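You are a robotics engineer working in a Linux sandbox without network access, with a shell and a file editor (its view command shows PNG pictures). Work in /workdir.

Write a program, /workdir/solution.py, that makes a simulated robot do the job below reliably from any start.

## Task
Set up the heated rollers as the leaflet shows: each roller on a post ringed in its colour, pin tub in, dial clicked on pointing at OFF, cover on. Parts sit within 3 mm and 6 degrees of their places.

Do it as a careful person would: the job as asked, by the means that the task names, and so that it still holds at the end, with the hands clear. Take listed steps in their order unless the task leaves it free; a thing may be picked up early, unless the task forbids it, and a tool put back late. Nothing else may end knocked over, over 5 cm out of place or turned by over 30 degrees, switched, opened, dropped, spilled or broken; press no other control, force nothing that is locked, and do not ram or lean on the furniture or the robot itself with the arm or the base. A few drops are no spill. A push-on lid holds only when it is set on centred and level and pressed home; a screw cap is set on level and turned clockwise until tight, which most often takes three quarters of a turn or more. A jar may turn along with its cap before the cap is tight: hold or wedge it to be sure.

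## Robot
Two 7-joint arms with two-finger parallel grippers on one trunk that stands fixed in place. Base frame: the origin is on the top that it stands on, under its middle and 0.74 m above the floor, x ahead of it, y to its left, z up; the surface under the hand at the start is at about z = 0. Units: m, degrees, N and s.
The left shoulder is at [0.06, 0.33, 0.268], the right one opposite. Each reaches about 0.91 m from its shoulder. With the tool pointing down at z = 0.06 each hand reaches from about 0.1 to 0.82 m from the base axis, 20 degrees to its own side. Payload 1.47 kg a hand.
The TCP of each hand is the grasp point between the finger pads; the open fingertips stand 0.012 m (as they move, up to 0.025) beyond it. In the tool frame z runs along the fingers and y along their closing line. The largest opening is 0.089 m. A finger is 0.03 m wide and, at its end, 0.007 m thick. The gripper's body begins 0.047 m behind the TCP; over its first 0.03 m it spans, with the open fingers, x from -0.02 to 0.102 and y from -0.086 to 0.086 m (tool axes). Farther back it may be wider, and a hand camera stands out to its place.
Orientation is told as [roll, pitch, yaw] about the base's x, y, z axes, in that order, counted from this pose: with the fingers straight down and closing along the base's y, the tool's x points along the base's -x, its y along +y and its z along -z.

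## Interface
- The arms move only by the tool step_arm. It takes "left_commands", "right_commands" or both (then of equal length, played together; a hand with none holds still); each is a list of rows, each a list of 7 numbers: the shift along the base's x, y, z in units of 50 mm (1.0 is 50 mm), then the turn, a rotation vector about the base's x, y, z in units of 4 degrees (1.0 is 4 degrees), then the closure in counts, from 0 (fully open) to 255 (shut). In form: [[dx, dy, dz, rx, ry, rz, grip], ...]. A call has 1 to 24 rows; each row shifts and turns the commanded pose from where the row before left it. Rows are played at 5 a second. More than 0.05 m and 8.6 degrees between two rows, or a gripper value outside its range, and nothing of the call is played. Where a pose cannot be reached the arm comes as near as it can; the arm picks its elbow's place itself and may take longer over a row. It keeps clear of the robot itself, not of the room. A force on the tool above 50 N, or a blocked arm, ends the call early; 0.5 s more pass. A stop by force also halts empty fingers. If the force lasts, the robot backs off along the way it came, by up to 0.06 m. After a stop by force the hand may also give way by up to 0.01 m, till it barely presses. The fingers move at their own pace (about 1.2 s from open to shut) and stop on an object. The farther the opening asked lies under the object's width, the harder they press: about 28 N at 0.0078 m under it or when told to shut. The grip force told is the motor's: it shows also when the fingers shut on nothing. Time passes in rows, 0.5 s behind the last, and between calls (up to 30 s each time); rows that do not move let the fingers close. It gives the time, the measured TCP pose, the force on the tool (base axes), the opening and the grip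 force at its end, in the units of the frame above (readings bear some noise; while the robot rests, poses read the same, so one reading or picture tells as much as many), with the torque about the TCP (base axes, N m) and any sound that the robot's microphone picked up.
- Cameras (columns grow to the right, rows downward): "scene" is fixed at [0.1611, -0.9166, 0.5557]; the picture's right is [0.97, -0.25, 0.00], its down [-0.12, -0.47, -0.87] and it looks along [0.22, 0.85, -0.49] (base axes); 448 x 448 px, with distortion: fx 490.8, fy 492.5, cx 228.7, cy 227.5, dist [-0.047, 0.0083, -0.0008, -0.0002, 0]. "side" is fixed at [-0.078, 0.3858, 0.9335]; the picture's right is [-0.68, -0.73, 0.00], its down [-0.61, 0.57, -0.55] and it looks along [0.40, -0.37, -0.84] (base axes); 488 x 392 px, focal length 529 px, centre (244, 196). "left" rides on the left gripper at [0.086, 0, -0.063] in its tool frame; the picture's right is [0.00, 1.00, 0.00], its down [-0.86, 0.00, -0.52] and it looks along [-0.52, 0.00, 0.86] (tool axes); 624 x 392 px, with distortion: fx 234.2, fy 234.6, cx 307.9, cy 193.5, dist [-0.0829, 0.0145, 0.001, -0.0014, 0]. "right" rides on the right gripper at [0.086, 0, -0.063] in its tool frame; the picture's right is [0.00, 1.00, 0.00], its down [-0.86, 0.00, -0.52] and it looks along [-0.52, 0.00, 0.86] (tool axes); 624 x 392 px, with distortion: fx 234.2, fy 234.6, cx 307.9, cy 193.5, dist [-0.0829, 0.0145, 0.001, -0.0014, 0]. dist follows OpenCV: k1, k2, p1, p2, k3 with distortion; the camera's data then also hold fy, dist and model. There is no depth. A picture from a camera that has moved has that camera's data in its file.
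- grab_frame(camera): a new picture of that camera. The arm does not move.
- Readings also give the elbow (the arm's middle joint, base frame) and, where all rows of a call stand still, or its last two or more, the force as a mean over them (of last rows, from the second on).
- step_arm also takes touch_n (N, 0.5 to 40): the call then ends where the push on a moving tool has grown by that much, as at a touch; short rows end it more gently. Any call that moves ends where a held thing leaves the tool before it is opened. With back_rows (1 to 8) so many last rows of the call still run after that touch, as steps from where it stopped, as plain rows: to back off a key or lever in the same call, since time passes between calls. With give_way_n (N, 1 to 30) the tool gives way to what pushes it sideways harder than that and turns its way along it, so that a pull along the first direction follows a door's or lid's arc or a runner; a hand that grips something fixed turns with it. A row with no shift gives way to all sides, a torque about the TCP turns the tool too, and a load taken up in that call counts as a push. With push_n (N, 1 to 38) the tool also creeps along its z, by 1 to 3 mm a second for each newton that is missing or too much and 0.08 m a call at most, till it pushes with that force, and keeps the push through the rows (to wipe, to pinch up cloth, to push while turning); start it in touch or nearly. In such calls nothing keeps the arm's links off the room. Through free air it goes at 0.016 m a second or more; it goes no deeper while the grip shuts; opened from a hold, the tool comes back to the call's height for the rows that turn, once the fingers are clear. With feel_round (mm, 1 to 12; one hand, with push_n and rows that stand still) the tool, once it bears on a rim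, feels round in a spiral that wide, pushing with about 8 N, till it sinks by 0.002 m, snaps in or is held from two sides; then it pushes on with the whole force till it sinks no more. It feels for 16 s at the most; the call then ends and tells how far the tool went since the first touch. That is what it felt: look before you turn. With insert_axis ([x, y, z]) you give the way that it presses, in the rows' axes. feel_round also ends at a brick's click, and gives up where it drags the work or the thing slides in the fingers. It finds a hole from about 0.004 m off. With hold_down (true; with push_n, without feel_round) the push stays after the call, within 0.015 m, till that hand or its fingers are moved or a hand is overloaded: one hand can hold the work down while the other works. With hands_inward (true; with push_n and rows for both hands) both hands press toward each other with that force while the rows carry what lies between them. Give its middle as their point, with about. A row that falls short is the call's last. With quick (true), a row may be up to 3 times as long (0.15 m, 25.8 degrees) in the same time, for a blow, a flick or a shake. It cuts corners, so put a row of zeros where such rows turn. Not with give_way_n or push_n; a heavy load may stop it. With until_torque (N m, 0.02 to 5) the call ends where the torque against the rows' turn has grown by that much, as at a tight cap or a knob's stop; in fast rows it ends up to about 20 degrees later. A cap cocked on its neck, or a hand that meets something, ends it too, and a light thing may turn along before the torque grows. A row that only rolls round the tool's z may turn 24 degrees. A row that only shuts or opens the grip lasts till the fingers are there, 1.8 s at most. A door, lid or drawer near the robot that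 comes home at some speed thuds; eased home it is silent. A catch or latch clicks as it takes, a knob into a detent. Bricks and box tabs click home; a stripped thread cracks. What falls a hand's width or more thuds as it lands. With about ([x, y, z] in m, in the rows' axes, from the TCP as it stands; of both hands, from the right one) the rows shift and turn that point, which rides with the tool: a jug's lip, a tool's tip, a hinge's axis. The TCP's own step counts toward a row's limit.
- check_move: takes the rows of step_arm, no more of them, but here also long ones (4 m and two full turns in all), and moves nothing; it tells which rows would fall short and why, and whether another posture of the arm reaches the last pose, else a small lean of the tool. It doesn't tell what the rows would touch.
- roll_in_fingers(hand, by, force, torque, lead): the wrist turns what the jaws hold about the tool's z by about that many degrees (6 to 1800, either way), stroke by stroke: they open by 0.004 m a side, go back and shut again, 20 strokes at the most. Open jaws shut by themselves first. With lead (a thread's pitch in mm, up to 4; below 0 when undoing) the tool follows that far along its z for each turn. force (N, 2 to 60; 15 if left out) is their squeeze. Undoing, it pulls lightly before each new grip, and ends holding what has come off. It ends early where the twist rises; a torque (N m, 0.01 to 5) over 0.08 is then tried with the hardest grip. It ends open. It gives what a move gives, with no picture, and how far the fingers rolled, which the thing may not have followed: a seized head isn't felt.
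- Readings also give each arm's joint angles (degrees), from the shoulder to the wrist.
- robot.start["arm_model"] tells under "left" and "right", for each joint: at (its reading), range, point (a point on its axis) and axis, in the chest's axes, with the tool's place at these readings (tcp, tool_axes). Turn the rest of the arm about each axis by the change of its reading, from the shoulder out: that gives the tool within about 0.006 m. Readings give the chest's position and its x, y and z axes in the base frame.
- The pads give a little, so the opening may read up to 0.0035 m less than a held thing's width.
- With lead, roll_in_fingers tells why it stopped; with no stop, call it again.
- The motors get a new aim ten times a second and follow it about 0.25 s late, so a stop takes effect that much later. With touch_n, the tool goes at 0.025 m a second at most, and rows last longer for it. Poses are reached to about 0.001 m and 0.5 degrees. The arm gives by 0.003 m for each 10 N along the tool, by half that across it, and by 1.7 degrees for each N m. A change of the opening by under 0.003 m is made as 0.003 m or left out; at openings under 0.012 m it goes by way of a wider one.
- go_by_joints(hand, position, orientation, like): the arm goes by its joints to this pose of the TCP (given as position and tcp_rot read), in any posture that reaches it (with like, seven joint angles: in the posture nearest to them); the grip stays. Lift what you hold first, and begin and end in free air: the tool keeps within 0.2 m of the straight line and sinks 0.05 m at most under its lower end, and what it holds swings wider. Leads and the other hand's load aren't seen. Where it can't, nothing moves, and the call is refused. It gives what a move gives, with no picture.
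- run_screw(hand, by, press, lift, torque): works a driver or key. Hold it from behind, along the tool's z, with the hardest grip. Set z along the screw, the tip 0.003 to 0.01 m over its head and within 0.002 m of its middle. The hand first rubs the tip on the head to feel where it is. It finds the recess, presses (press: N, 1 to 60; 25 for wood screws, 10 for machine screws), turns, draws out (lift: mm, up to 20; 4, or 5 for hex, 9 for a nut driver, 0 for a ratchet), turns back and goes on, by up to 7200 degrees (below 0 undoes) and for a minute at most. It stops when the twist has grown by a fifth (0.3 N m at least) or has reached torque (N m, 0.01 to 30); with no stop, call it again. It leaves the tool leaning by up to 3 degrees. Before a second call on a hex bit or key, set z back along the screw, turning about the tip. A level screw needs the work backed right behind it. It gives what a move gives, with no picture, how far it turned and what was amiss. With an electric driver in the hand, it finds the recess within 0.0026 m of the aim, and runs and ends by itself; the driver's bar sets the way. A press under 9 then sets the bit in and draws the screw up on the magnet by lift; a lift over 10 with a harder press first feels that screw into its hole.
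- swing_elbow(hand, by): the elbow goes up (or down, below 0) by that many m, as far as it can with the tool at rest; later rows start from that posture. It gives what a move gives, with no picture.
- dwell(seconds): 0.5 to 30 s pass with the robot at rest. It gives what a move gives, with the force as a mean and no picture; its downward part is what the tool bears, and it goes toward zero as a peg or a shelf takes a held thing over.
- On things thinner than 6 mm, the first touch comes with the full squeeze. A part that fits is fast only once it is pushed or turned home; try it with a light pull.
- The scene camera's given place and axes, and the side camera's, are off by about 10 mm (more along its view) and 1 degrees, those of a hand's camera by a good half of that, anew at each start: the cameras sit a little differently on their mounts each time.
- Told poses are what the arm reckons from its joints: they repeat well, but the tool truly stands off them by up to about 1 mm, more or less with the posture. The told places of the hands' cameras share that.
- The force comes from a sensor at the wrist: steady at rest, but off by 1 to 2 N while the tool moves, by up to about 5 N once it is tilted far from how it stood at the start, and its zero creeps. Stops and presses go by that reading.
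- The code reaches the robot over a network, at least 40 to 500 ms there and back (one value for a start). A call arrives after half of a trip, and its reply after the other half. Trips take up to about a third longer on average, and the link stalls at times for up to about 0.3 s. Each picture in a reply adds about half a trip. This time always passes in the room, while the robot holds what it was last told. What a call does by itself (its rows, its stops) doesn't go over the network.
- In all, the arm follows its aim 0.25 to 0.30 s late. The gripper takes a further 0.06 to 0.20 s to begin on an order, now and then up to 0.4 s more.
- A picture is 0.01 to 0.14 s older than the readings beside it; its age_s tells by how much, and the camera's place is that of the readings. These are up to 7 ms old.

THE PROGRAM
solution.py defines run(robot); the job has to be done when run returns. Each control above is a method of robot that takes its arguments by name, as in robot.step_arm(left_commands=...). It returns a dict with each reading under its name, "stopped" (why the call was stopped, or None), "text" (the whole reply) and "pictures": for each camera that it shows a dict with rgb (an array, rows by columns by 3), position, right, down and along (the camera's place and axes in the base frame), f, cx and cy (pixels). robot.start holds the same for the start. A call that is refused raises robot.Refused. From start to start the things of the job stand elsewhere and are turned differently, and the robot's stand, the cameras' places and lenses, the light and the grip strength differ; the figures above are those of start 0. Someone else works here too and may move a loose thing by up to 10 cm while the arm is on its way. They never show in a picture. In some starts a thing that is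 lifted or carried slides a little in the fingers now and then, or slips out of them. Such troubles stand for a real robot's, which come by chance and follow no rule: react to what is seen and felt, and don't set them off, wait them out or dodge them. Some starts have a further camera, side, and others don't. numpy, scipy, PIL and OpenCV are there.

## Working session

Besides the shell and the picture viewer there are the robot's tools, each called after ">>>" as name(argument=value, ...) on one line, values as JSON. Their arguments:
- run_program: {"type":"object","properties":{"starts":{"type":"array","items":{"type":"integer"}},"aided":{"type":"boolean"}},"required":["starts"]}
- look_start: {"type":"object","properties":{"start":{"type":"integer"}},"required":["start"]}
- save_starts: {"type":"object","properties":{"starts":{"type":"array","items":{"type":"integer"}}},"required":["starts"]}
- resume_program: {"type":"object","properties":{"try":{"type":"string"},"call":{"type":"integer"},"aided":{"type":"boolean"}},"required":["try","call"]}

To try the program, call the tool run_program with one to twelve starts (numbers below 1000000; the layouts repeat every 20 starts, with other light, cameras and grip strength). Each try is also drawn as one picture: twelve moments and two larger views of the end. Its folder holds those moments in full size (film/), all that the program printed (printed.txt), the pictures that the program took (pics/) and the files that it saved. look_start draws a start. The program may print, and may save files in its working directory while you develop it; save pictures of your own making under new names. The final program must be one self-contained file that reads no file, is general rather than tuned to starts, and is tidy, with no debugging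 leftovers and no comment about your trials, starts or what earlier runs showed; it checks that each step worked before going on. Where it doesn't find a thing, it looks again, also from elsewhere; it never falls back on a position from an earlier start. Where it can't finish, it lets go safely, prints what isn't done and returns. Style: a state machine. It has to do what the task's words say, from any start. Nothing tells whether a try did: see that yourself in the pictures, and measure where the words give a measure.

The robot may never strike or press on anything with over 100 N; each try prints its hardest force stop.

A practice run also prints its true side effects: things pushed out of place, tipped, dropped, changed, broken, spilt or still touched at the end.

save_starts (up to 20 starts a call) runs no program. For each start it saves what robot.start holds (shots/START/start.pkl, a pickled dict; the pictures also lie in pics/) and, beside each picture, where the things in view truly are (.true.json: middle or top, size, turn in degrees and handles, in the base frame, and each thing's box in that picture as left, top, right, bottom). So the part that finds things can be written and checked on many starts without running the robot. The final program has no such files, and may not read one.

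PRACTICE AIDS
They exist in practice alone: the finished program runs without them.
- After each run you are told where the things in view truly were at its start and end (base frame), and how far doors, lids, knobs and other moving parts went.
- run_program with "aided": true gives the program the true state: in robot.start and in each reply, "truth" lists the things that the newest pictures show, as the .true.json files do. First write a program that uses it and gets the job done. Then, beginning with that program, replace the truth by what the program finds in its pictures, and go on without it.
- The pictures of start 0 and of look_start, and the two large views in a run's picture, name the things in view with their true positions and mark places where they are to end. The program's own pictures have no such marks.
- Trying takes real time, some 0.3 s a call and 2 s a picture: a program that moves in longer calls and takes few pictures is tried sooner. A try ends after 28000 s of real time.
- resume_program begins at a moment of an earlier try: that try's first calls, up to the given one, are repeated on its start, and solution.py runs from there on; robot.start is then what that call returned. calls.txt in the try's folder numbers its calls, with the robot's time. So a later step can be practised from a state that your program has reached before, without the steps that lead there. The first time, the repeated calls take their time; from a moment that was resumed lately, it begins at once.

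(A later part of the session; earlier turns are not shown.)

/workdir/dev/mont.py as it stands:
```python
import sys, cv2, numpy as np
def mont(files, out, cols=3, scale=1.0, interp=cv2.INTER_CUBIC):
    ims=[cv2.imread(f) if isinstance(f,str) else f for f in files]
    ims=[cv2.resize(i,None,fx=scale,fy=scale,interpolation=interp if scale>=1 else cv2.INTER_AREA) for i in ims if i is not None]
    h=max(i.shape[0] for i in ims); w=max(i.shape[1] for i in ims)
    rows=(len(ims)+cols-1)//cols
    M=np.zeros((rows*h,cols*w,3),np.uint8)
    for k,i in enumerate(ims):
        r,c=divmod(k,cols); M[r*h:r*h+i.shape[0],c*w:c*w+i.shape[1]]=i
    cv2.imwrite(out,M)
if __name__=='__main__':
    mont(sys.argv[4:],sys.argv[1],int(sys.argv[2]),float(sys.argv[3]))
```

View /workdir/view/a.png

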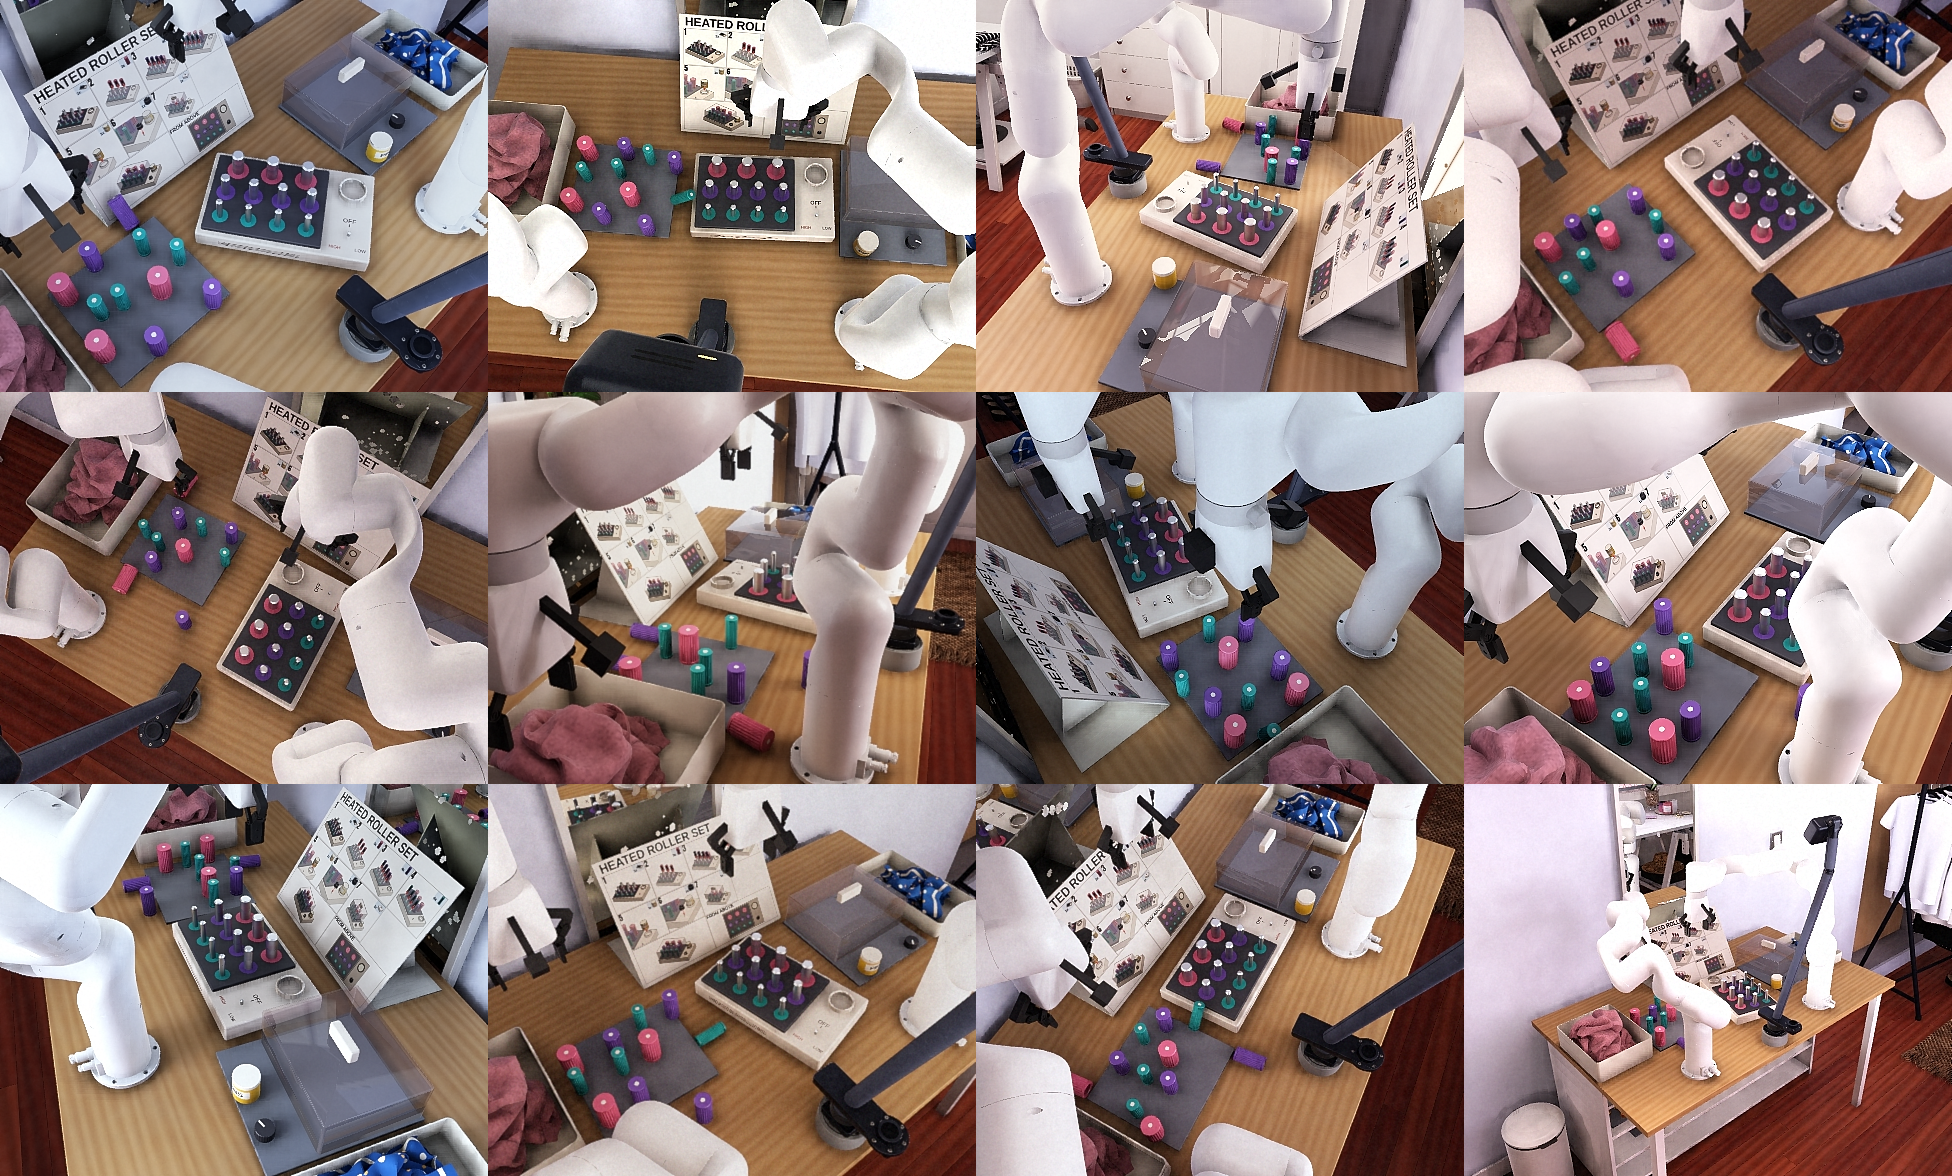

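View /workdir/view/b.png

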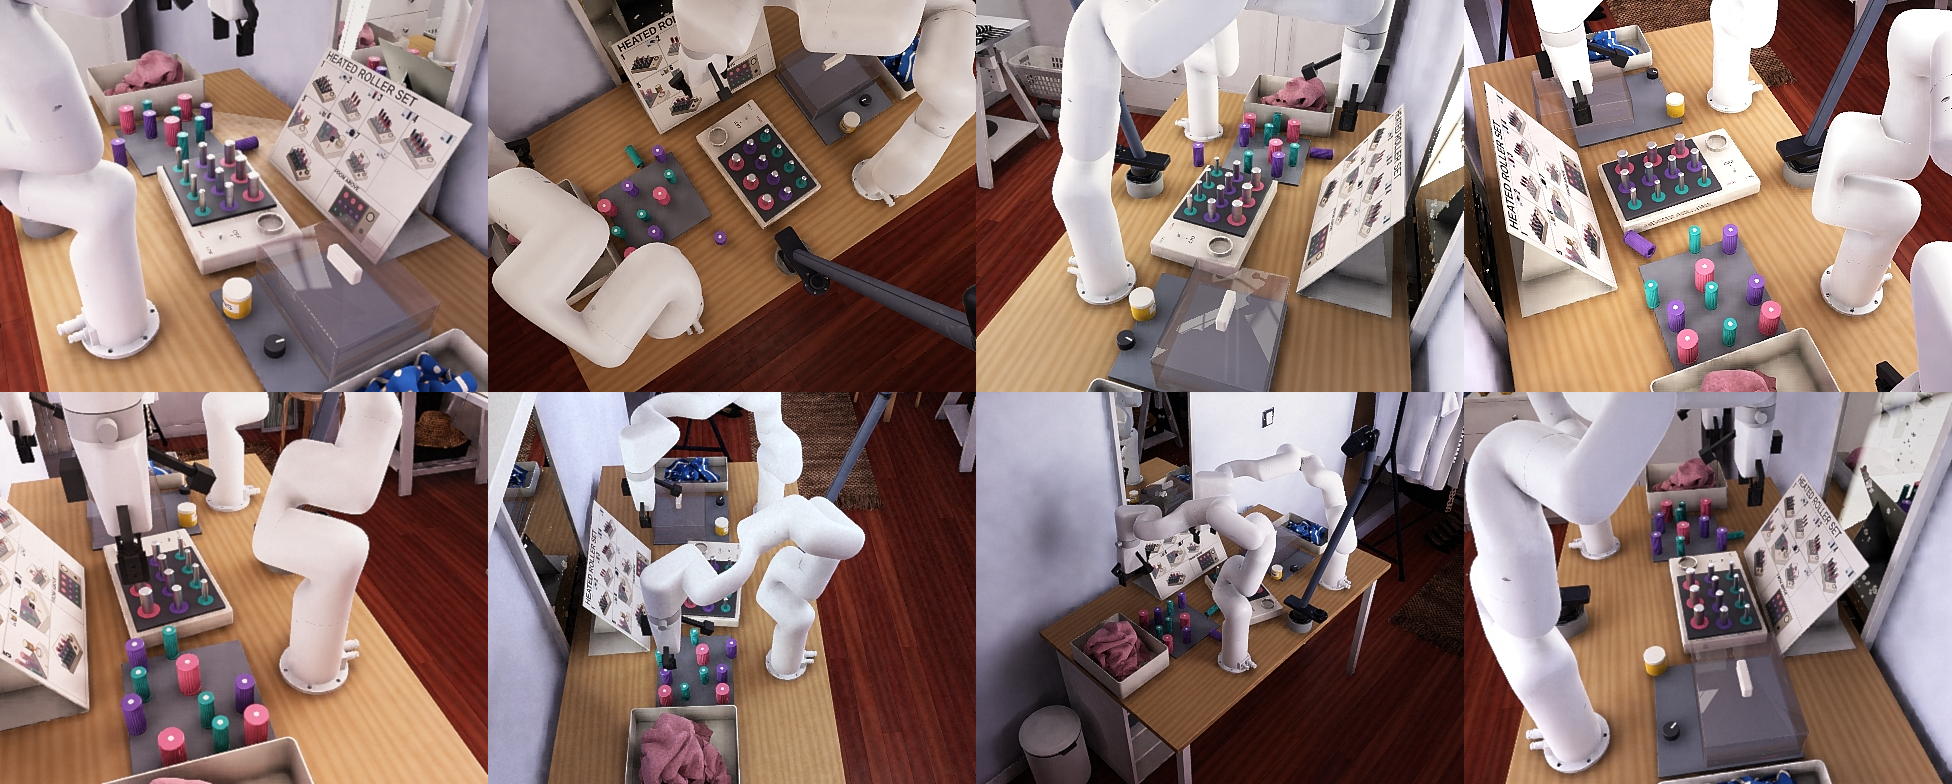

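```bash
cd /workdir; cat > dev/base.py <<'E'
import numpy as np, cv2, time, pickle
from scipy.spatial.transform import Rotation as Rot
R0=np.diag([-1.,1.,-1.])
def toolR(rpy): return Rot.from_euler('xyz',rpy,degrees=True).as_matrix()@R0
def rpy(R): return Rot.from_matrix(R@R0.T).as_euler('xyz',degrees=True)
class Bot:
    def __init__(s,robot):
        s.r=robot; s.last=robot.start; s.grip={'left':0,'right':0}; s.n=0; s.log=[]
    def pose(s,h): return np.array(s.last[h+'_position']),toolR(s.last[h+'_tcp_rot'])
    def move(s,h,p,R,grip=None,step=0.04,**kw):
        p0,Rc=s.pose(h)
        if grip is not None: s.grip[h]=grip
        d=np.array(p)-p0; w=Rot.from_matrix(R@Rc.T).as_rotvec(degrees=True)
        n=int(max(1,np.ceil(np.linalg.norm(d)/step),np.ceil(np.linalg.norm(w)/8)))
        row=[*(d/n/0.05),*(w/n/4),s.grip[h]]
        while n>0:
            k=min(n,24); n-=k
            t=time.time()
            s.last=s.r.step_arm(**{h+'_commands':[[float(x) for x in row]]*k},**kw)
            print('move',h,np.round(p,4),k,'->',s.last[h+'_position'],s.last[h+'_tcp_rot'],s.last['stopped'],'clock',s.last['clock'],'real %.1f'%(time.time()-t),list(s.last.get('pictures',{})),s.last[h+'_joint angles'])
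        return s.last
    def snap(s,cam,name=None):
        t=time.time()
        r=s.r.grab_frame(camera=cam); s.n+=1
        pic=r['pictures'][cam]
        name=name or 'v%02d'%s.n
        cv2.imwrite(name+'.png',pic['rgb'][...,::-1])
        pickle.dump(dict(pic=dict(pic),read={k:v for k,v in s.last.items() if k not in('pictures',)},truth=r.get('truth')),open(name+'.pkl','wb'))
        print('snap',name,'real %.1f'%(time.time()-t),list(r))
        return pic
E
cat dev/base.py > solution.py; cat >> solution.py <<'E'
def run(robot):
    b=Bot(robot)
    print(dir(robot))
    r=b.move('right',[0.33,-0.08,0.25],toolR([0,0,0]))
    print(r['text']); print(type(r),type(r['pictures']))
    b.snap('right')
    r=robot.grab_frame(camera='right'); print(r['text'])
    b.move('right',[0.33,-0.08,0.25],toolR([0,30,0])); b.snap('right')
    b.move('right',[0.25,-0.08,0.20],toolR([0,30,0])); b.snap('right')
    b.move('right',[0.23,-0.20,0.12],toolR([0,0,0])); b.snap('right')
    b.move('right',[0.22,-0.19,0.085],toolR([0,0,0])); b.snap('right')
    b.move('right',[0.25,-0.33,0.18],toolR([0,0,0])); b.snap('right')
    b.move('right',[0.27,-0.436,0.18],toolR([0,0,0])); b.snap('right')
    b.move('right',[0.27,-0.436,0.07],toolR([0,0,0])); b.snap('right')
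    b.move('right',[0.27,-0.436,0.3],toolR([0,0,0])); b.snap('right')
    b.move('right',[0.40,-0.0,0.25],toolR([0,-20,0])); b.snap('right')
    b.move('right',[0.47,-0.0,0.20],toolR([0,-20,0])); b.snap('right')
    r=robot.check_move(right_commands=[[0,10,0,0,0,0,0],[0,10,0,0,0,0,0]]); print(r)
E
```

```text
(no output)
```

>>> run_program(starts=[0], aided=true)

```text
start 0: the program ran to its end; ended at 22 s after 24 calls; force stops 0; side effects: none; picture: runs/002_start0/film.png
truly, at the start (base frame, m): roller heater middle [0.275, -0.077, 0.051], turned -144.0 degrees; pink hair roller middle [0.422, 0.35, 0.042], turned -90.0 degrees; pink hair roller middle [0.314, 0.216, 0.042], turned 170.0 degrees; pink hair roller middle [0.291, 0.361, 0.042], turned 159.0 degrees; purple hair roller middle [0.443, 0.276, 0.042], turned 28.0 degrees; purple hair roller middle [0.487, 0.172, 0.035], turned 5.0 degrees; purple hair roller middle [0.234, 0.287, 0.042], turned -10.0 degrees; purple hair roller middle [0.233, 0.161, 0.042], turned 18.0 degrees; teal hair roller middle [0.403, 0.189, 0.042], turned -146.0 degrees; teal hair roller middle [0.351, 0.324, 0.042], turned -173.0 degrees; teal hair roller middle [0.34, 0.152, 0.042], turned -90.0 degrees; teal hair roller middle [0.34, 0.284, 0.042], turned -90.0 degrees; pin tub middle [0.245, -0.331, 0.033], turned -90.0 degrees; roller cover middle [0.399, -0.401, 0.065], turned -90.0 degrees; heat dial middle [0.271, -0.436, 0.017], turned -87.0 degrees; roller set leaflet middle [0.601, 0.001, 0.133], turned -88.0 degrees
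truly, at the end (base frame, m): roller heater middle [0.275, -0.077, 0.051], turned -144.0 degrees; pink hair roller middle [0.422, 0.35, 0.042], turned -90.0 degrees; pink hair roller middle [0.314, 0.216, 0.042], turned 170.0 degrees; pink hair roller middle [0.291, 0.361, 0.042], turned 159.0 degrees; purple hair roller middle [0.443, 0.276, 0.042], turned 28.0 degrees; purple hair roller middle [0.487, 0.172, 0.035], turned 5.0 degrees; purple hair roller middle [0.234, 0.287, 0.042], turned -10.0 degrees; purple hair roller middle [0.233, 0.161, 0.042], turned 18.0 degrees; teal hair roller middle [0.403, 0.189, 0.042], turned -146.0 degrees; teal hair roller middle [0.351, 0.324, 0.042], turned -173.0 degrees; teal hair roller middle [0.34, 0.152, 0.042], turned -90.0 degrees; teal hair roller middle [0.34, 0.284, 0.042], turned -90.0 degrees; pin tub middle [0.245, -0.331, 0.033], turned -90.0 degrees; roller cover middle [0.399, -0.401, 0.065], turned -90.0 degrees; heat dial middle [0.271, -0.436, 0.017], turned -87.0 degrees; roller set leaflet middle [0.601, 0.001, 0.133], turned -88.0 degrees
ld meet the other arm; short by 0.289 m and 0.0 degrees; no clear posture reaches the last pose from here)', 'truth': [{'name': 'roller heater', 'centre': [0.275, -0.077, 0.051], 'size': [0.335, 0.205, 0.102], 'yaw': -144.0, 'tilt': 0, 'foot_top_z': [0.0, 0.102]}, {'name': 'pink hair roller', 'centre': [0.422, 0.35, 0.042], 'size': [0.038, 0.038, 0.068], 'yaw': -90.0, 'tilt': 0, 'foot_top_z': [0.008, 0.076]}, {'name': 'pink hair roller', 'centre': [0.314, 0.216, 0.042], 'size': [0.038, 0.038, 0.068], 'yaw': 170.0, 'tilt': 0, 'foot_top_z': [0.008, 0.076]}, {'name': 'pink hair roller', 'centre': [0.291, 0.361, 0.042], 'size': [0.038, 0.038, 0.068], 'yaw': 159.0, 'tilt':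 0, 'foot_top_z': [0.008, 0.076]}, {'name': 'purple hair roller', 'centre': [0.443, 0.276, 0.042], 'size': [0.032, 0.032, 0.068], 'yaw': 28.0, 'tilt': 0, 'foot_top_z': [0.008, 0.076]}, {'name': 'purple hair roller', 'centre': [0.487, 0.172, 0.035], 'size': [0.032, 0.032, 0.068], 'yaw': 5.0, 'tilt': 48, 'foot_top_z': [-0.001, 0.07]}, {'name': 'purple hair roller', 'centre': [0.234, 0.287, 0.042], 'size': [0.032, 0.032, 0.068], 'yaw': -10.0, 'tilt': 0, 'foot_top_z': [0.008, 0.076]}, {'name': 'purple hair roller', 'centre': [0.233, 0.161, 0.042], 'size': [0.032, 0.032, 0.068], 'yaw': 18.0, 'tilt': 0, 'foot_top_z': [0.008, 0.076]}, {'name': 'teal hair roller', 'centre': [0.403, 0.189, 0.042], 'size': [0.025, 0.025, 0.068], 'yaw': -146.0, 'tilt': 0, 'foot_top_z': [0.008, 0.076]}, {'name': 'teal hair roller', 'centre': [0.351, 0.324, 0.042], 'size': [0.025, 0.025, 0.068], 'yaw': -173.0, 'tilt': 0, 'foot_top_z': [0.008, 0.076]}, {'name': 'teal hair roller', 'centre': [0.34, 0.152, 0.042], 'size': [0.025, 0.025, 0.068], 'yaw': -90.0, 'tilt': 0, 'foot_top_z': [0.008, 0.076]}, {'name': 'teal hair roller', 'centre': [0.34, 0.284, 0.042], 'size': [0.025, 0.025, 0.068], 'yaw': -90.0, 'tilt': 0, 'foot_top_z': [0.008, 0.076]}, {'name': 'pin tub', 'centre': [0.245, -0.331, 0.033], 'size': [0.048, 0.048, 0.05], 'yaw': -90.0, 'tilt': 0, 'foot_top_z': [0.008, 0.058]}, {'name': 'roller cover', 'centre': [0.399, -0.401, 0.065], 'size': [0.24, 0.19, 0.113], 'yaw': -90.0, 'tilt': 0, 'foot_top_z': [0.008, 0.121]}, {'name': 'heat dial', 'centre': [0.271, -0.436, 0.017], 'size': [0.034, 0.033, 0.018], 'yaw': -87.0, 'tilt': 0, 'foot_top_z': [0.008, 0.026]}, {'name': 'roller set leaflet', 'centre': [0.601, 0.001, 0.133], 'size': [0.42, 0.193, 0.265], 'yaw': -88.0, 'tilt': 0, 'foot_top_z': [0.0, 0.265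]}], 'pictures': {}}
```

```bash
cd /workdir; ls -R runs/002_start0 | head -80 | tr '\n' ' '; cut -c1-600 runs/002_start0/printed.txt; head -5 runs/002_start0/calls.txt
```

```text
runs/002_start0: calls.txt film film.png pics printed.txt solution.py v01.pkl v01.png v02.pkl v02.png v03.pkl v03.png v04.pkl v04.png v05.pkl v05.png v06.pkl v06.png v07.pkl v07.png v08.pkl v08.png v09.pkl v09.png v10.pkl v10.png v11.pkl v11.png  runs/002_start0/film: 00_0s.png 01_0s.png 02_5s.png 03_5s.png 04_5s.png 05_11s.png 06_11s.png 07_19s.png 08_19s.png 09_19s.png 10_22s.png 11_22s.png  runs/002_start0/pics: 000_left.json 000_left.png 000_right.json 000_right.png 000_scene.json 000_scene.png 000_side.json 000_side.png 002_right.json 002_right.png 003_right.json 003_right.png 005_right.json 005_right.png 008_right.json 008_right.png 010_right.json 010_right.png 012_right.json 012_right.png 014_right.json 014_right.png 017_right.json 017_right.png 019_right.json 019_right.png 021_right.json 021_right.png 024_right.json 024_right.png 026_right.json 026_right.png ['Refused', '__class__', '__delattr__', '__dict__', '__dir__', '__doc__', '__eq__', '__firstlineno__', '__format__', '__ge__', '__getattr__', '__getattribute__', '__getstate__', '__gt__', '__hash__', '__init__', '__init_subclass__', '__le__', '__lt__', '__module__', '__ne__', '__new__', '__reduce__', '__reduce_ex__', '__repr__', '__setattr__', '__sizeof__', '__static_attributes__', '__str__', '__subclasshook__', '__weakref__', '_answer', '_n', 'start']
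move right [ 0.33 -0.08  0.25] 5 -> [0.3301, -0.0801, 0.2498] [0.0, -0.2, 0.0] None clock 1.7 real 1.7 [] [26.4, -21.3, 14.6, 133.8, 5.6, 66.8, -142.2]
clock: 1.7
left_position: [0.3658, 0.3285, 0.317]
left_tcp_rot: [0.2, 0.1, -0.1]
left_contact_force: [-0.1, 0.0, -0.1]
left_wrist_torque: [0.0, -0.01, 0.0]
left_gripper_width: 0.089
left_grasp_force: 0.0
left_joint angles: [64.4, -51.8, -40.8, 130.5, -31.0, 93.1, -145.6]
left_elbow: [0.002, 0.5299, 0.481]
right_position: [0.3301, -0.0801, 0.2498]
right_tcp_rot: [0.0, -0.2, 0.0]
right_contact_force: [0.1, 0.3, 0.2]
right_wrist_torque: [-0.05, 0.01, 0.0]
right_gripper_width: 0.089
right_grasp_force: 0.1
right_joint angles: [26.4, -21.3, 14.6, 133.8, 5.6, 66.8, -142.2]
right_elbow: [0.0009, -0.3441, 0.5592]
right joints allow a turn about the tool's z of: [360.0, -40.0]
chest position: [-0.0001, 0.0, 0.268]
chest axes: [[1.0, 0.0, 0.0], [0.0, 1.0, 0.0], [0.0, 0.0, 1.0]]
<class 'dict'> <class 'dict'>
snap v01 real 1.7 ['stopped', 'text', 'taken', 'truth', 'pictures']
taken
move right [ 0.33 -0.08  0.25] 4 -> [0.3303, -0.0801, 0.2504] [0.0, 30.1, 0.0] None clock 3.6 real 1.5 [] [24.3, 0.1, 7.9, 113.1, 15.5, 92.8, -150.6]
snap v02 real 1.6 ['stopped', 'text', 'taken', 'truth', 'pictures']
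move right [ 0.25 -0.08  0.2 ] 3 -> [0.2491, -0.08, 0.1996] [0.0, 30.1, 0.1] None clock 5.1 real 1.2 [] [27.4, -10.0, 11.2, 132.5, 20.1, 82.5, -149.1]
snap v03 real 1.7 ['stopped', 'text', 'taken', 'truth', 'pictures']
move right [ 0.23 -0.2   0.12] 4 -> [0.2296, -0.2001, 0.1207] [0.4, 0.3, -0.3] None clock 6.8 real 1.5 [] [27.0, -50.1, 12.1, 173.8, 11.8, 56.2, -151.5]
snap v04 real 1.5 ['stopped', 'text', 'taken', 'truth', 'pictures']
move right [ 0.22  -0.19   0.085] 1 -> [0.2207, -0.1904, 0.0849] [-0.5, 0.0, 0.2] None clock 7.8 real 0.9 [] [29.1, -43.2, 17.1, 177.0, 15.6, 46.4, -149.4]
snap v05 real 1.4 ['stopped', 'text', 'taken', 'truth', 'pictures']
move right [ 0.25 -0.33  0.18] 5 -> [0.2494, -0.3299, 0.1793] [0.4, -0.2, -0.1] None clock 9.7 real 1.8 [] [17.4, -65.4, -16.0, 169.0, -14.6, 75.7, -165.7]
snap v06 real 1.3 ['stopped', 'text', 'taken', 'truth', 'pictures']
move right [ 0.27  -0.436  0.18 ] 3 -> [0.2708, -0.4364, 0.1806] [0.2, -0.1, 0.0] None clock 11.2 real 1.5 [] [23.9, -65.8, -43.2, 160.2, -39.0, 80.6, -169.7]
snap v07 real 1.9 ['stopped', 'text', 'taken', 'truth', 'pictures']
move right [ 0.27  -0.436  0.07 ] 3 -> [0.2694, -0.4352, 0.0696] [-0.5, 0.3, -0.1] None clock 12.7 real 1.7 [] [26.6, -57.6, -65.9, 169.8, -61.1, 62.6, -163.6]
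snap v08 real 1.4 ['stopped', 'text', 'taken', 'truth', 'pictures']
move right [ 0.27  -0.436  0.3  ] 6 -> [0.27, -0.4357, 0.2997] [-0.2, -0.4, 0.4] None clock 14.8 real 2.1 [] [41.2, -71.0, -35.0, 141.1, -34.2, 103.1, -160.9]
snap v09 real 1.4 ['stopped', 'text', 'taken', 'truth', 'pictures']
move right [ 0.4  -0.    0.25] 12 -> [0.4008, -0.0013, 0.252] [0.3, -19.8, -0.3] None clock 18.9 real 3.7 [] [63.8, -9.4, -13.5, 127.3, -22.4, 50.9, -116.8]
snap v10 real 1.7 ['stopped', 'text', 'taken', 'truth', 'pictures']
move right [ 0.47 -0.    0.2 ] 3 -> [0.4689, 0.0016, 0.1995] [-0.1, -20.2, 0.3] None clock 21.2 real 1.9 [] [60.0, 3.5, -17.1, 123.1, -19.6, 40.3, -123.7]
snap v11 real 1.2 ['stopped', 'text', 'taken', 'truth', 'pictures']
{'stopped': None, 'text': 'right hand would fall short: row 1, 2 (row 1: the arm would meet the other arm; short by 0.289 m and 0.0 degrees; no clear posture reaches the last pose from here)', 'right hand would fall short': 'row 1, 2 (row 1: the arm would meet the other arm; short by 0.289 m and 0.0 degrees; no clear posture reaches the last pose from here)', 'truth': [{'name': 'roller heater', 'centre': [0.275, -0.077, 0.051], 'size': [0.335, 0.205, 0.102], 'yaw': -144.0, 'tilt': 0, 'foot_top_z': [0.0, 0.102]}, {'name': 'pink hair roller', 'centre': [0.422, 0.35, 0.042], 'size': [0.038, 0.038
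1 1.7 s step_arm
2 1.8 s grab_frame
3 2.0 s grab_frame
4 3.6 s step_arm
5 3.7 s grab_frame
```

```bash
cd /workdir; python3 dev/mont.py view/a.png 2 1.5 runs/002_start0/v0[1-6].png; python3 dev/mont.py view/b.png 2 1.5 runs/002_start0/v0[7-9].png runs/002_start0/v1*.png
```

```text
(no output)
```

View /workdir/view/a.png

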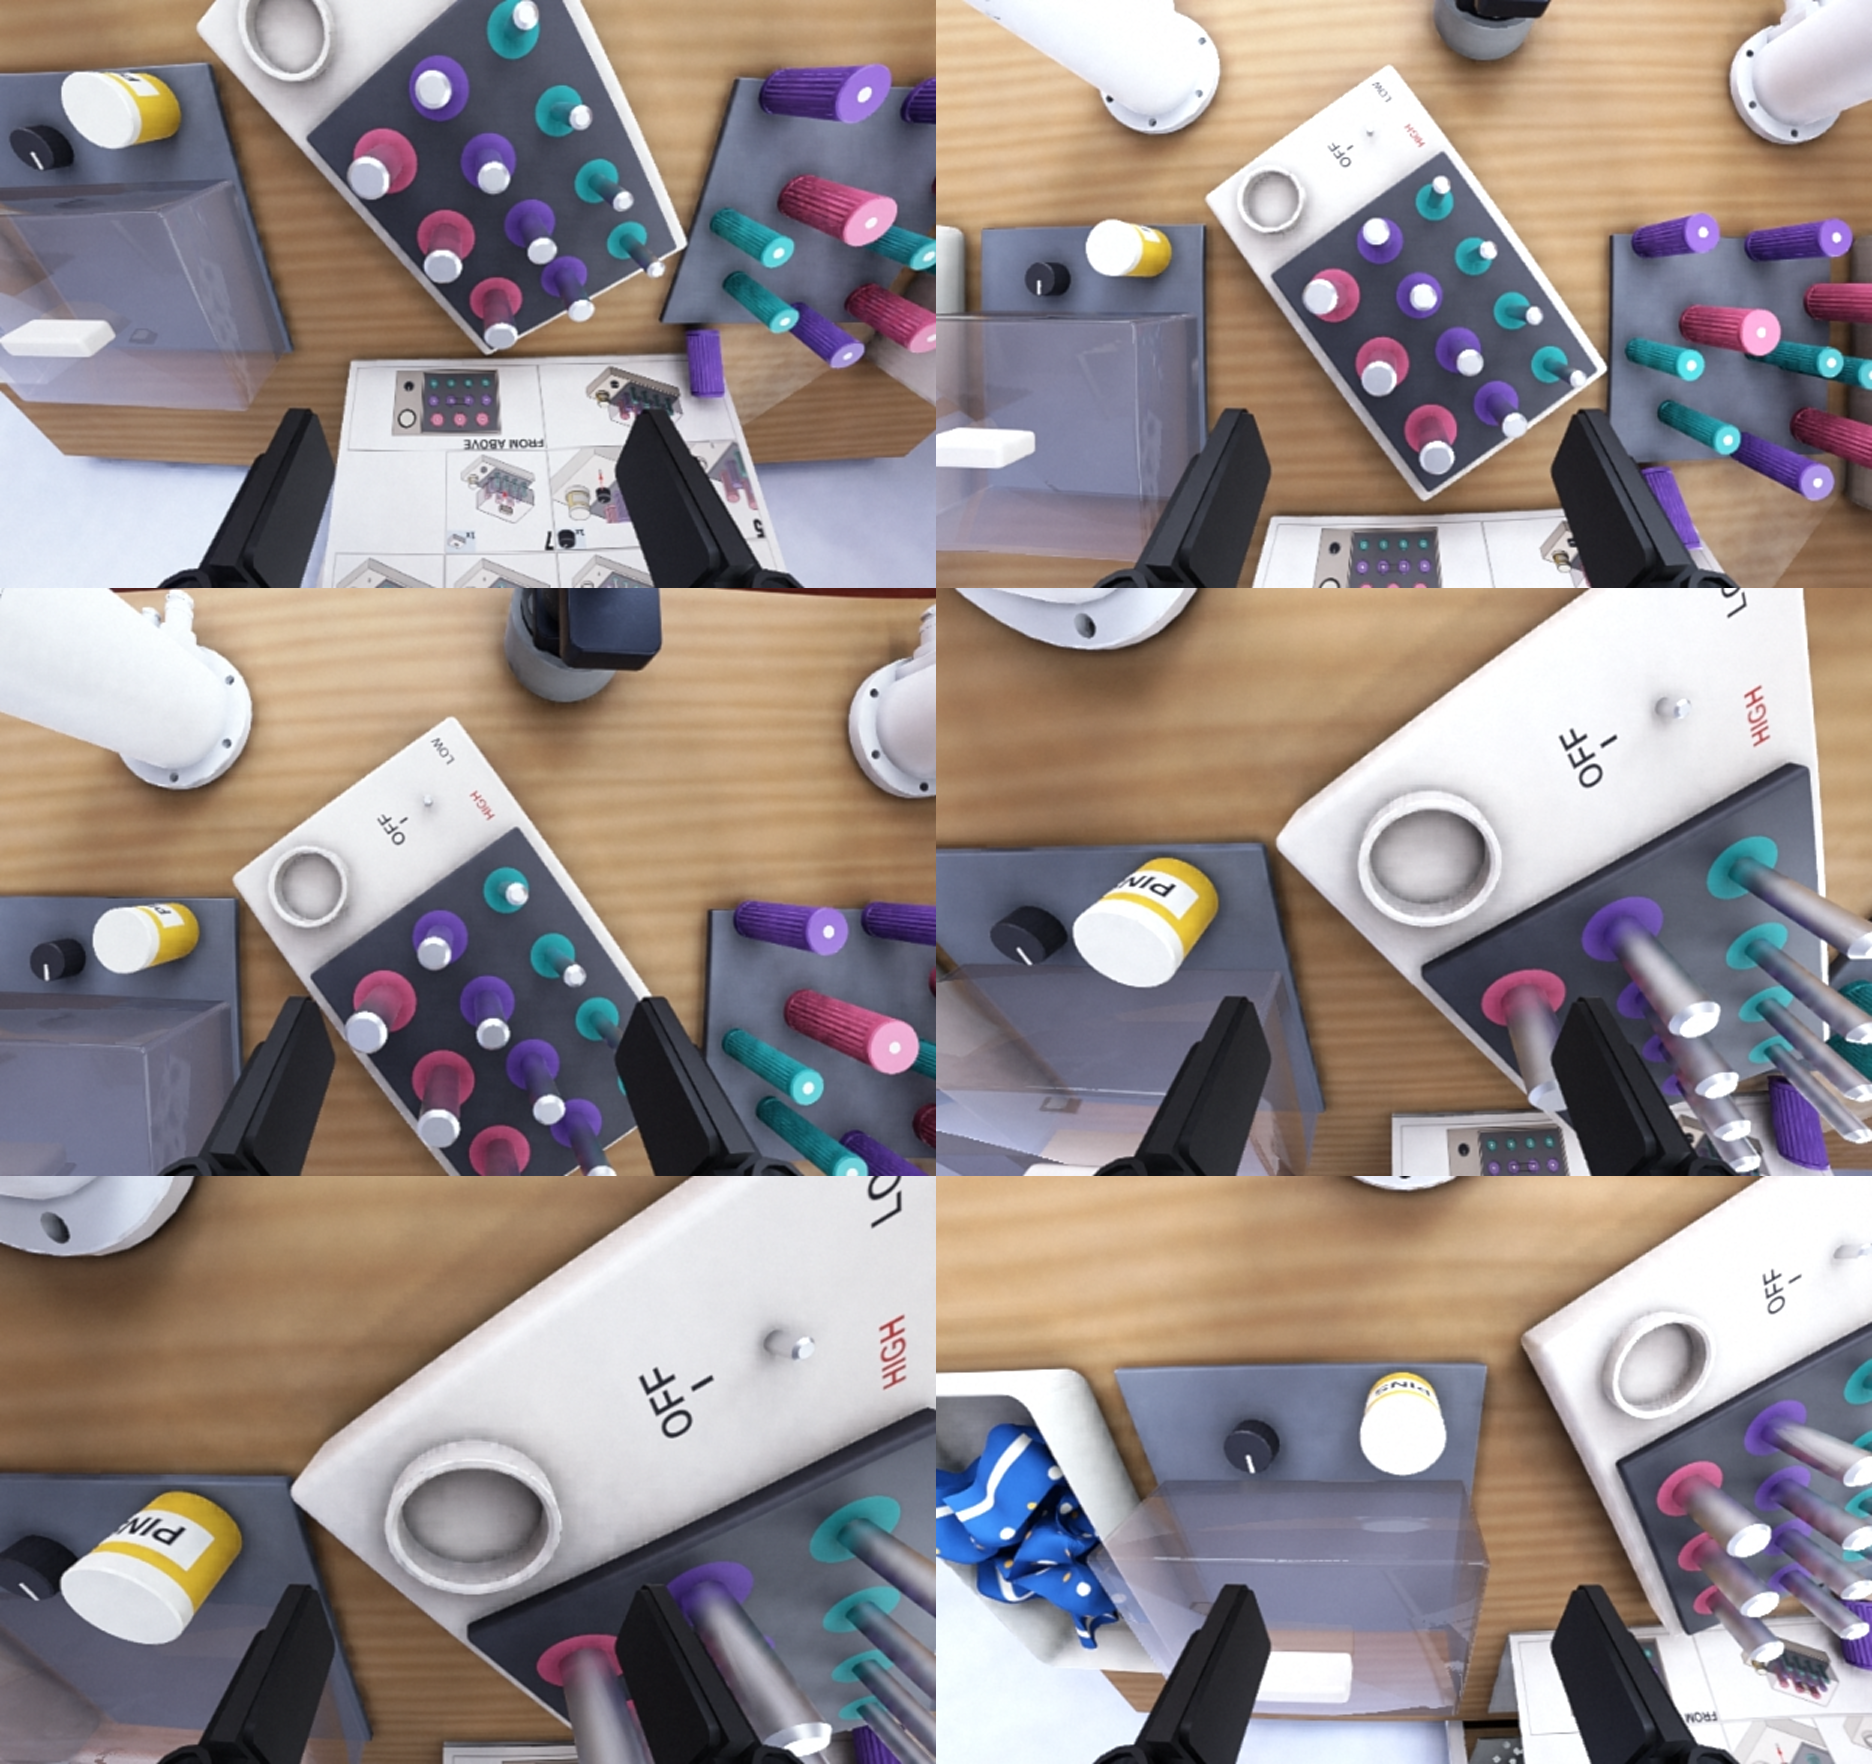

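View /workdir/view/b.png

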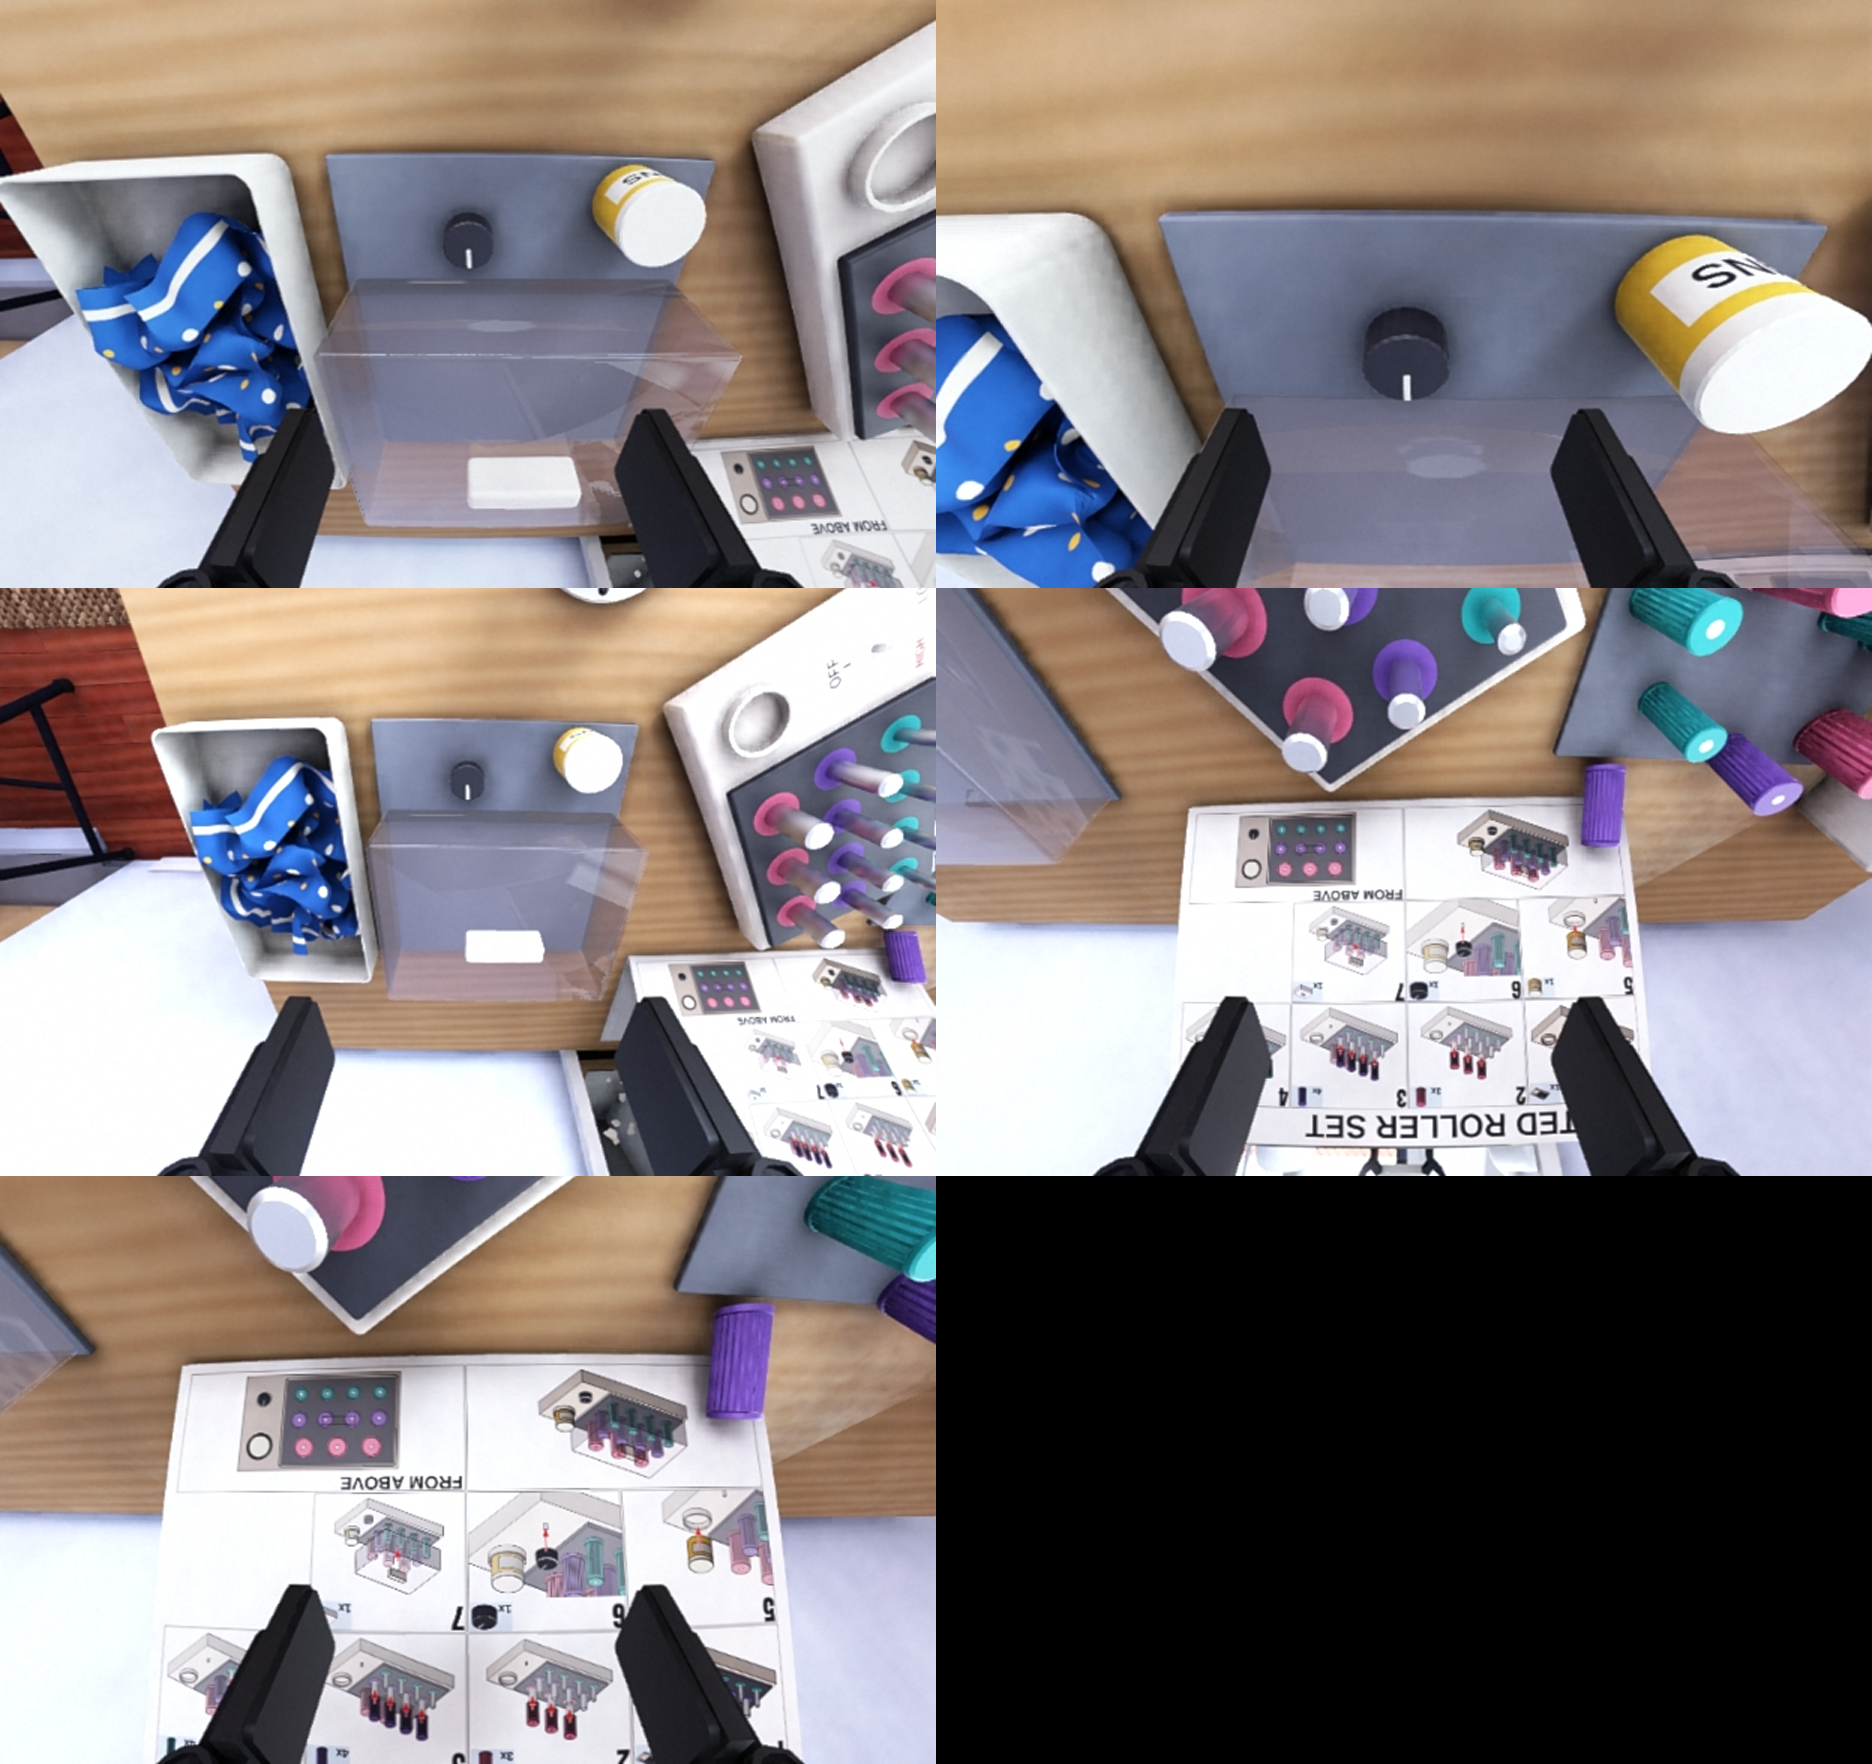

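```bash
cd /workdir; cat > dev/base.py <<'E'
import numpy as np, cv2, time, pickle
from scipy.spatial.transform import Rotation as Rot
R0=np.diag([-1.,1.,-1.])
def toolR(rpy): return Rot.from_euler('xyz',rpy,degrees=True).as_matrix()@R0
def rpy(R): return Rot.from_matrix(R@R0.T).as_euler('xyz',degrees=True)
class Bot:
    def __init__(s,robot):
        s.r=robot; s.last=robot.start; s.grip={'left':0,'right':0}; s.n=0
        s.cmd={h:s.pose(h) for h in s.grip}
    def pose(s,h): return np.array(s.last[h+'_position']),toolR(s.last[h+'_tcp_rot'])
    def show(s,tag,h):
        p,R=s.pose(h); L=s.last
        print(tag,h,L[h+'_position'],L[h+'_tcp_rot'],'err',np.round((p-s.cmd[h][0])*1000,1),'F',L[h+'_contact_force'],'w',L[h+'_gripper_width'],L[h+'_grasp_force'],L['stopped'],'t',L['clock'],L[h+'_joint angles'],{k:v for k,v in L.items() if not k.startswith(('left_','right_','chest')) and k not in('text','pictures','truth','clock','stopped') and 'allow' not in k})
    def move(s,h,p=None,R=None,grip=None,step=0.04,hold=0,**kw):
        p0,Rc=s.cmd[h]
        p=p0 if p is None else np.array(p); R=Rc if R is None else R
        if grip is not None: s.grip[h]=grip
        d=p-p0; w=Rot.from_matrix(R@Rc.T).as_rotvec(degrees=True)
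        n=int(max(1,np.ceil(np.linalg.norm(d)/step),np.ceil(np.linalg.norm(w)/8)))
        rows=[[float(x) for x in [*(d/n/0.05),*(w/n/4),s.grip[h]]]]*n+[[0,0,0,0,0,0,s.grip[h]]]*hold
        s.cmd[h]=(p,R)
        while rows:
            s.last=s.r.step_arm(**{h+'_commands':rows[:24]},**kw); rows=rows[24:]
            s.show('move',h)
            if s.last['stopped']: s.cmd[h]=s.pose(h); break
        return s.last
    def dwell(s,h,t=0.5):
        s.last=s.r.dwell(seconds=t); s.show('dwell',h)
    def snap(s,cam,name=None):
        r=s.r.grab_frame(camera=cam); s.n+=1
        pic=r['pictures'][cam]
        name=name or 'v%02d'%s.n
        cv2.imwrite(name+'.png',pic['rgb'][...,::-1])
        pickle.dump(dict(pic=dict(pic),cam=cam,read={k:v for k,v in s.last.items() if k not in('pictures',)},truth=r.get('truth')),open(name+'.pkl','wb'))
        return pic
E
cat dev/base.py > solution.py; cat >> solution.py <<'E'
def run(robot):
    b=Bot(robot)
    L='left'; Rr='right'
    b.move(Rr,[0.33,-0.12,0.30],toolR([0,0,0])); b.dwell(Rr); b.dwell(Rr); b.dwell(Rr,2)
    b.move(L,[0.314,0.216,0.13],toolR([0,0,0]),grip=90); b.dwell(L); b.dwell(L); b.snap(L)
    b.move(L,[0.314,0.216,0.078],step=0.02); b.dwell(L); b.snap(L)
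    b.move(L,grip=255); b.snap(L)
    b.move(L,[0.314,0.216,0.30]); b.snap(L)
    # right camera looks at the left gripper from the side
    b.move(Rr,[0.33,-0.0,0.32],toolR([0,0,90]))
    b.move(Rr,[0.33,-0.0,0.30],Rot.from_euler('x',50,degrees=True).as_matrix()@toolR([0,0,90]))
    b.move(Rr,[0.314,0.09,0.27]); b.snap(Rr)
    b.move(L,None,toolR([0,0,-90])); b.snap(Rr)
    b.move(L,None,toolR([0,0,0]))
    b.move(L,[0.314,0.25,0.30],toolR([-80,0,0])); b.snap(Rr)
    b.move(L,[0.314,0.216,0.30],toolR([0,0,0]))
    b.move(Rr,[0.33,-0.15,0.35]); b.move(Rr,[0.33,-0.3,0.35],toolR([0,0,90]))
    # pink post
    c=np.array([0.275,-0.077]); a=np.radians(-144); M=np.array([[np.cos(a),-np.sin(a)],[np.sin(a),np.cos(a)]])
    b.move(L,[0.33,-0.03,0.3],toolR([0,0,0])); b.snap(L)
    b.move(L,[0.33,-0.03,0.19],toolR([0,0,0])); b.snap(L)
    # bottom of the roller on the heater's top, between the ring and the spindle
    p=c+M@[0.135,0.0]
    b.move(L,[*p,0.19],toolR([0,0,-90])); b.snap(L)
    b.move(L,[*p,0.125])
    b.move(L,[*p,0.09],step=0.003,touch_n=3); print(b.last['text']); b.dwell(L); b.snap(L)
    b.move(L,b.cmd[L][0]+[0,0,0.02]); b.dwell(L)
    b.move(L,[*p,0.25]); b.move(L,[0.314,0.216,0.25],toolR([0,0,0])); b.move(L,[0.314,0.216,0.1])
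    b.move(L,[0.314,0.216,0.07],step=0.003,touch_n=3); b.dwell(L)
    for g in (120,100,80,60,40,20,0):
        b.move(L,grip=g)
        if g==120: b.move(L,[0.314,0.216,0.2])
    for g in (140,160,180,200,220,240,255): b.move(L,grip=g)
E
```

```text
(no output)
```

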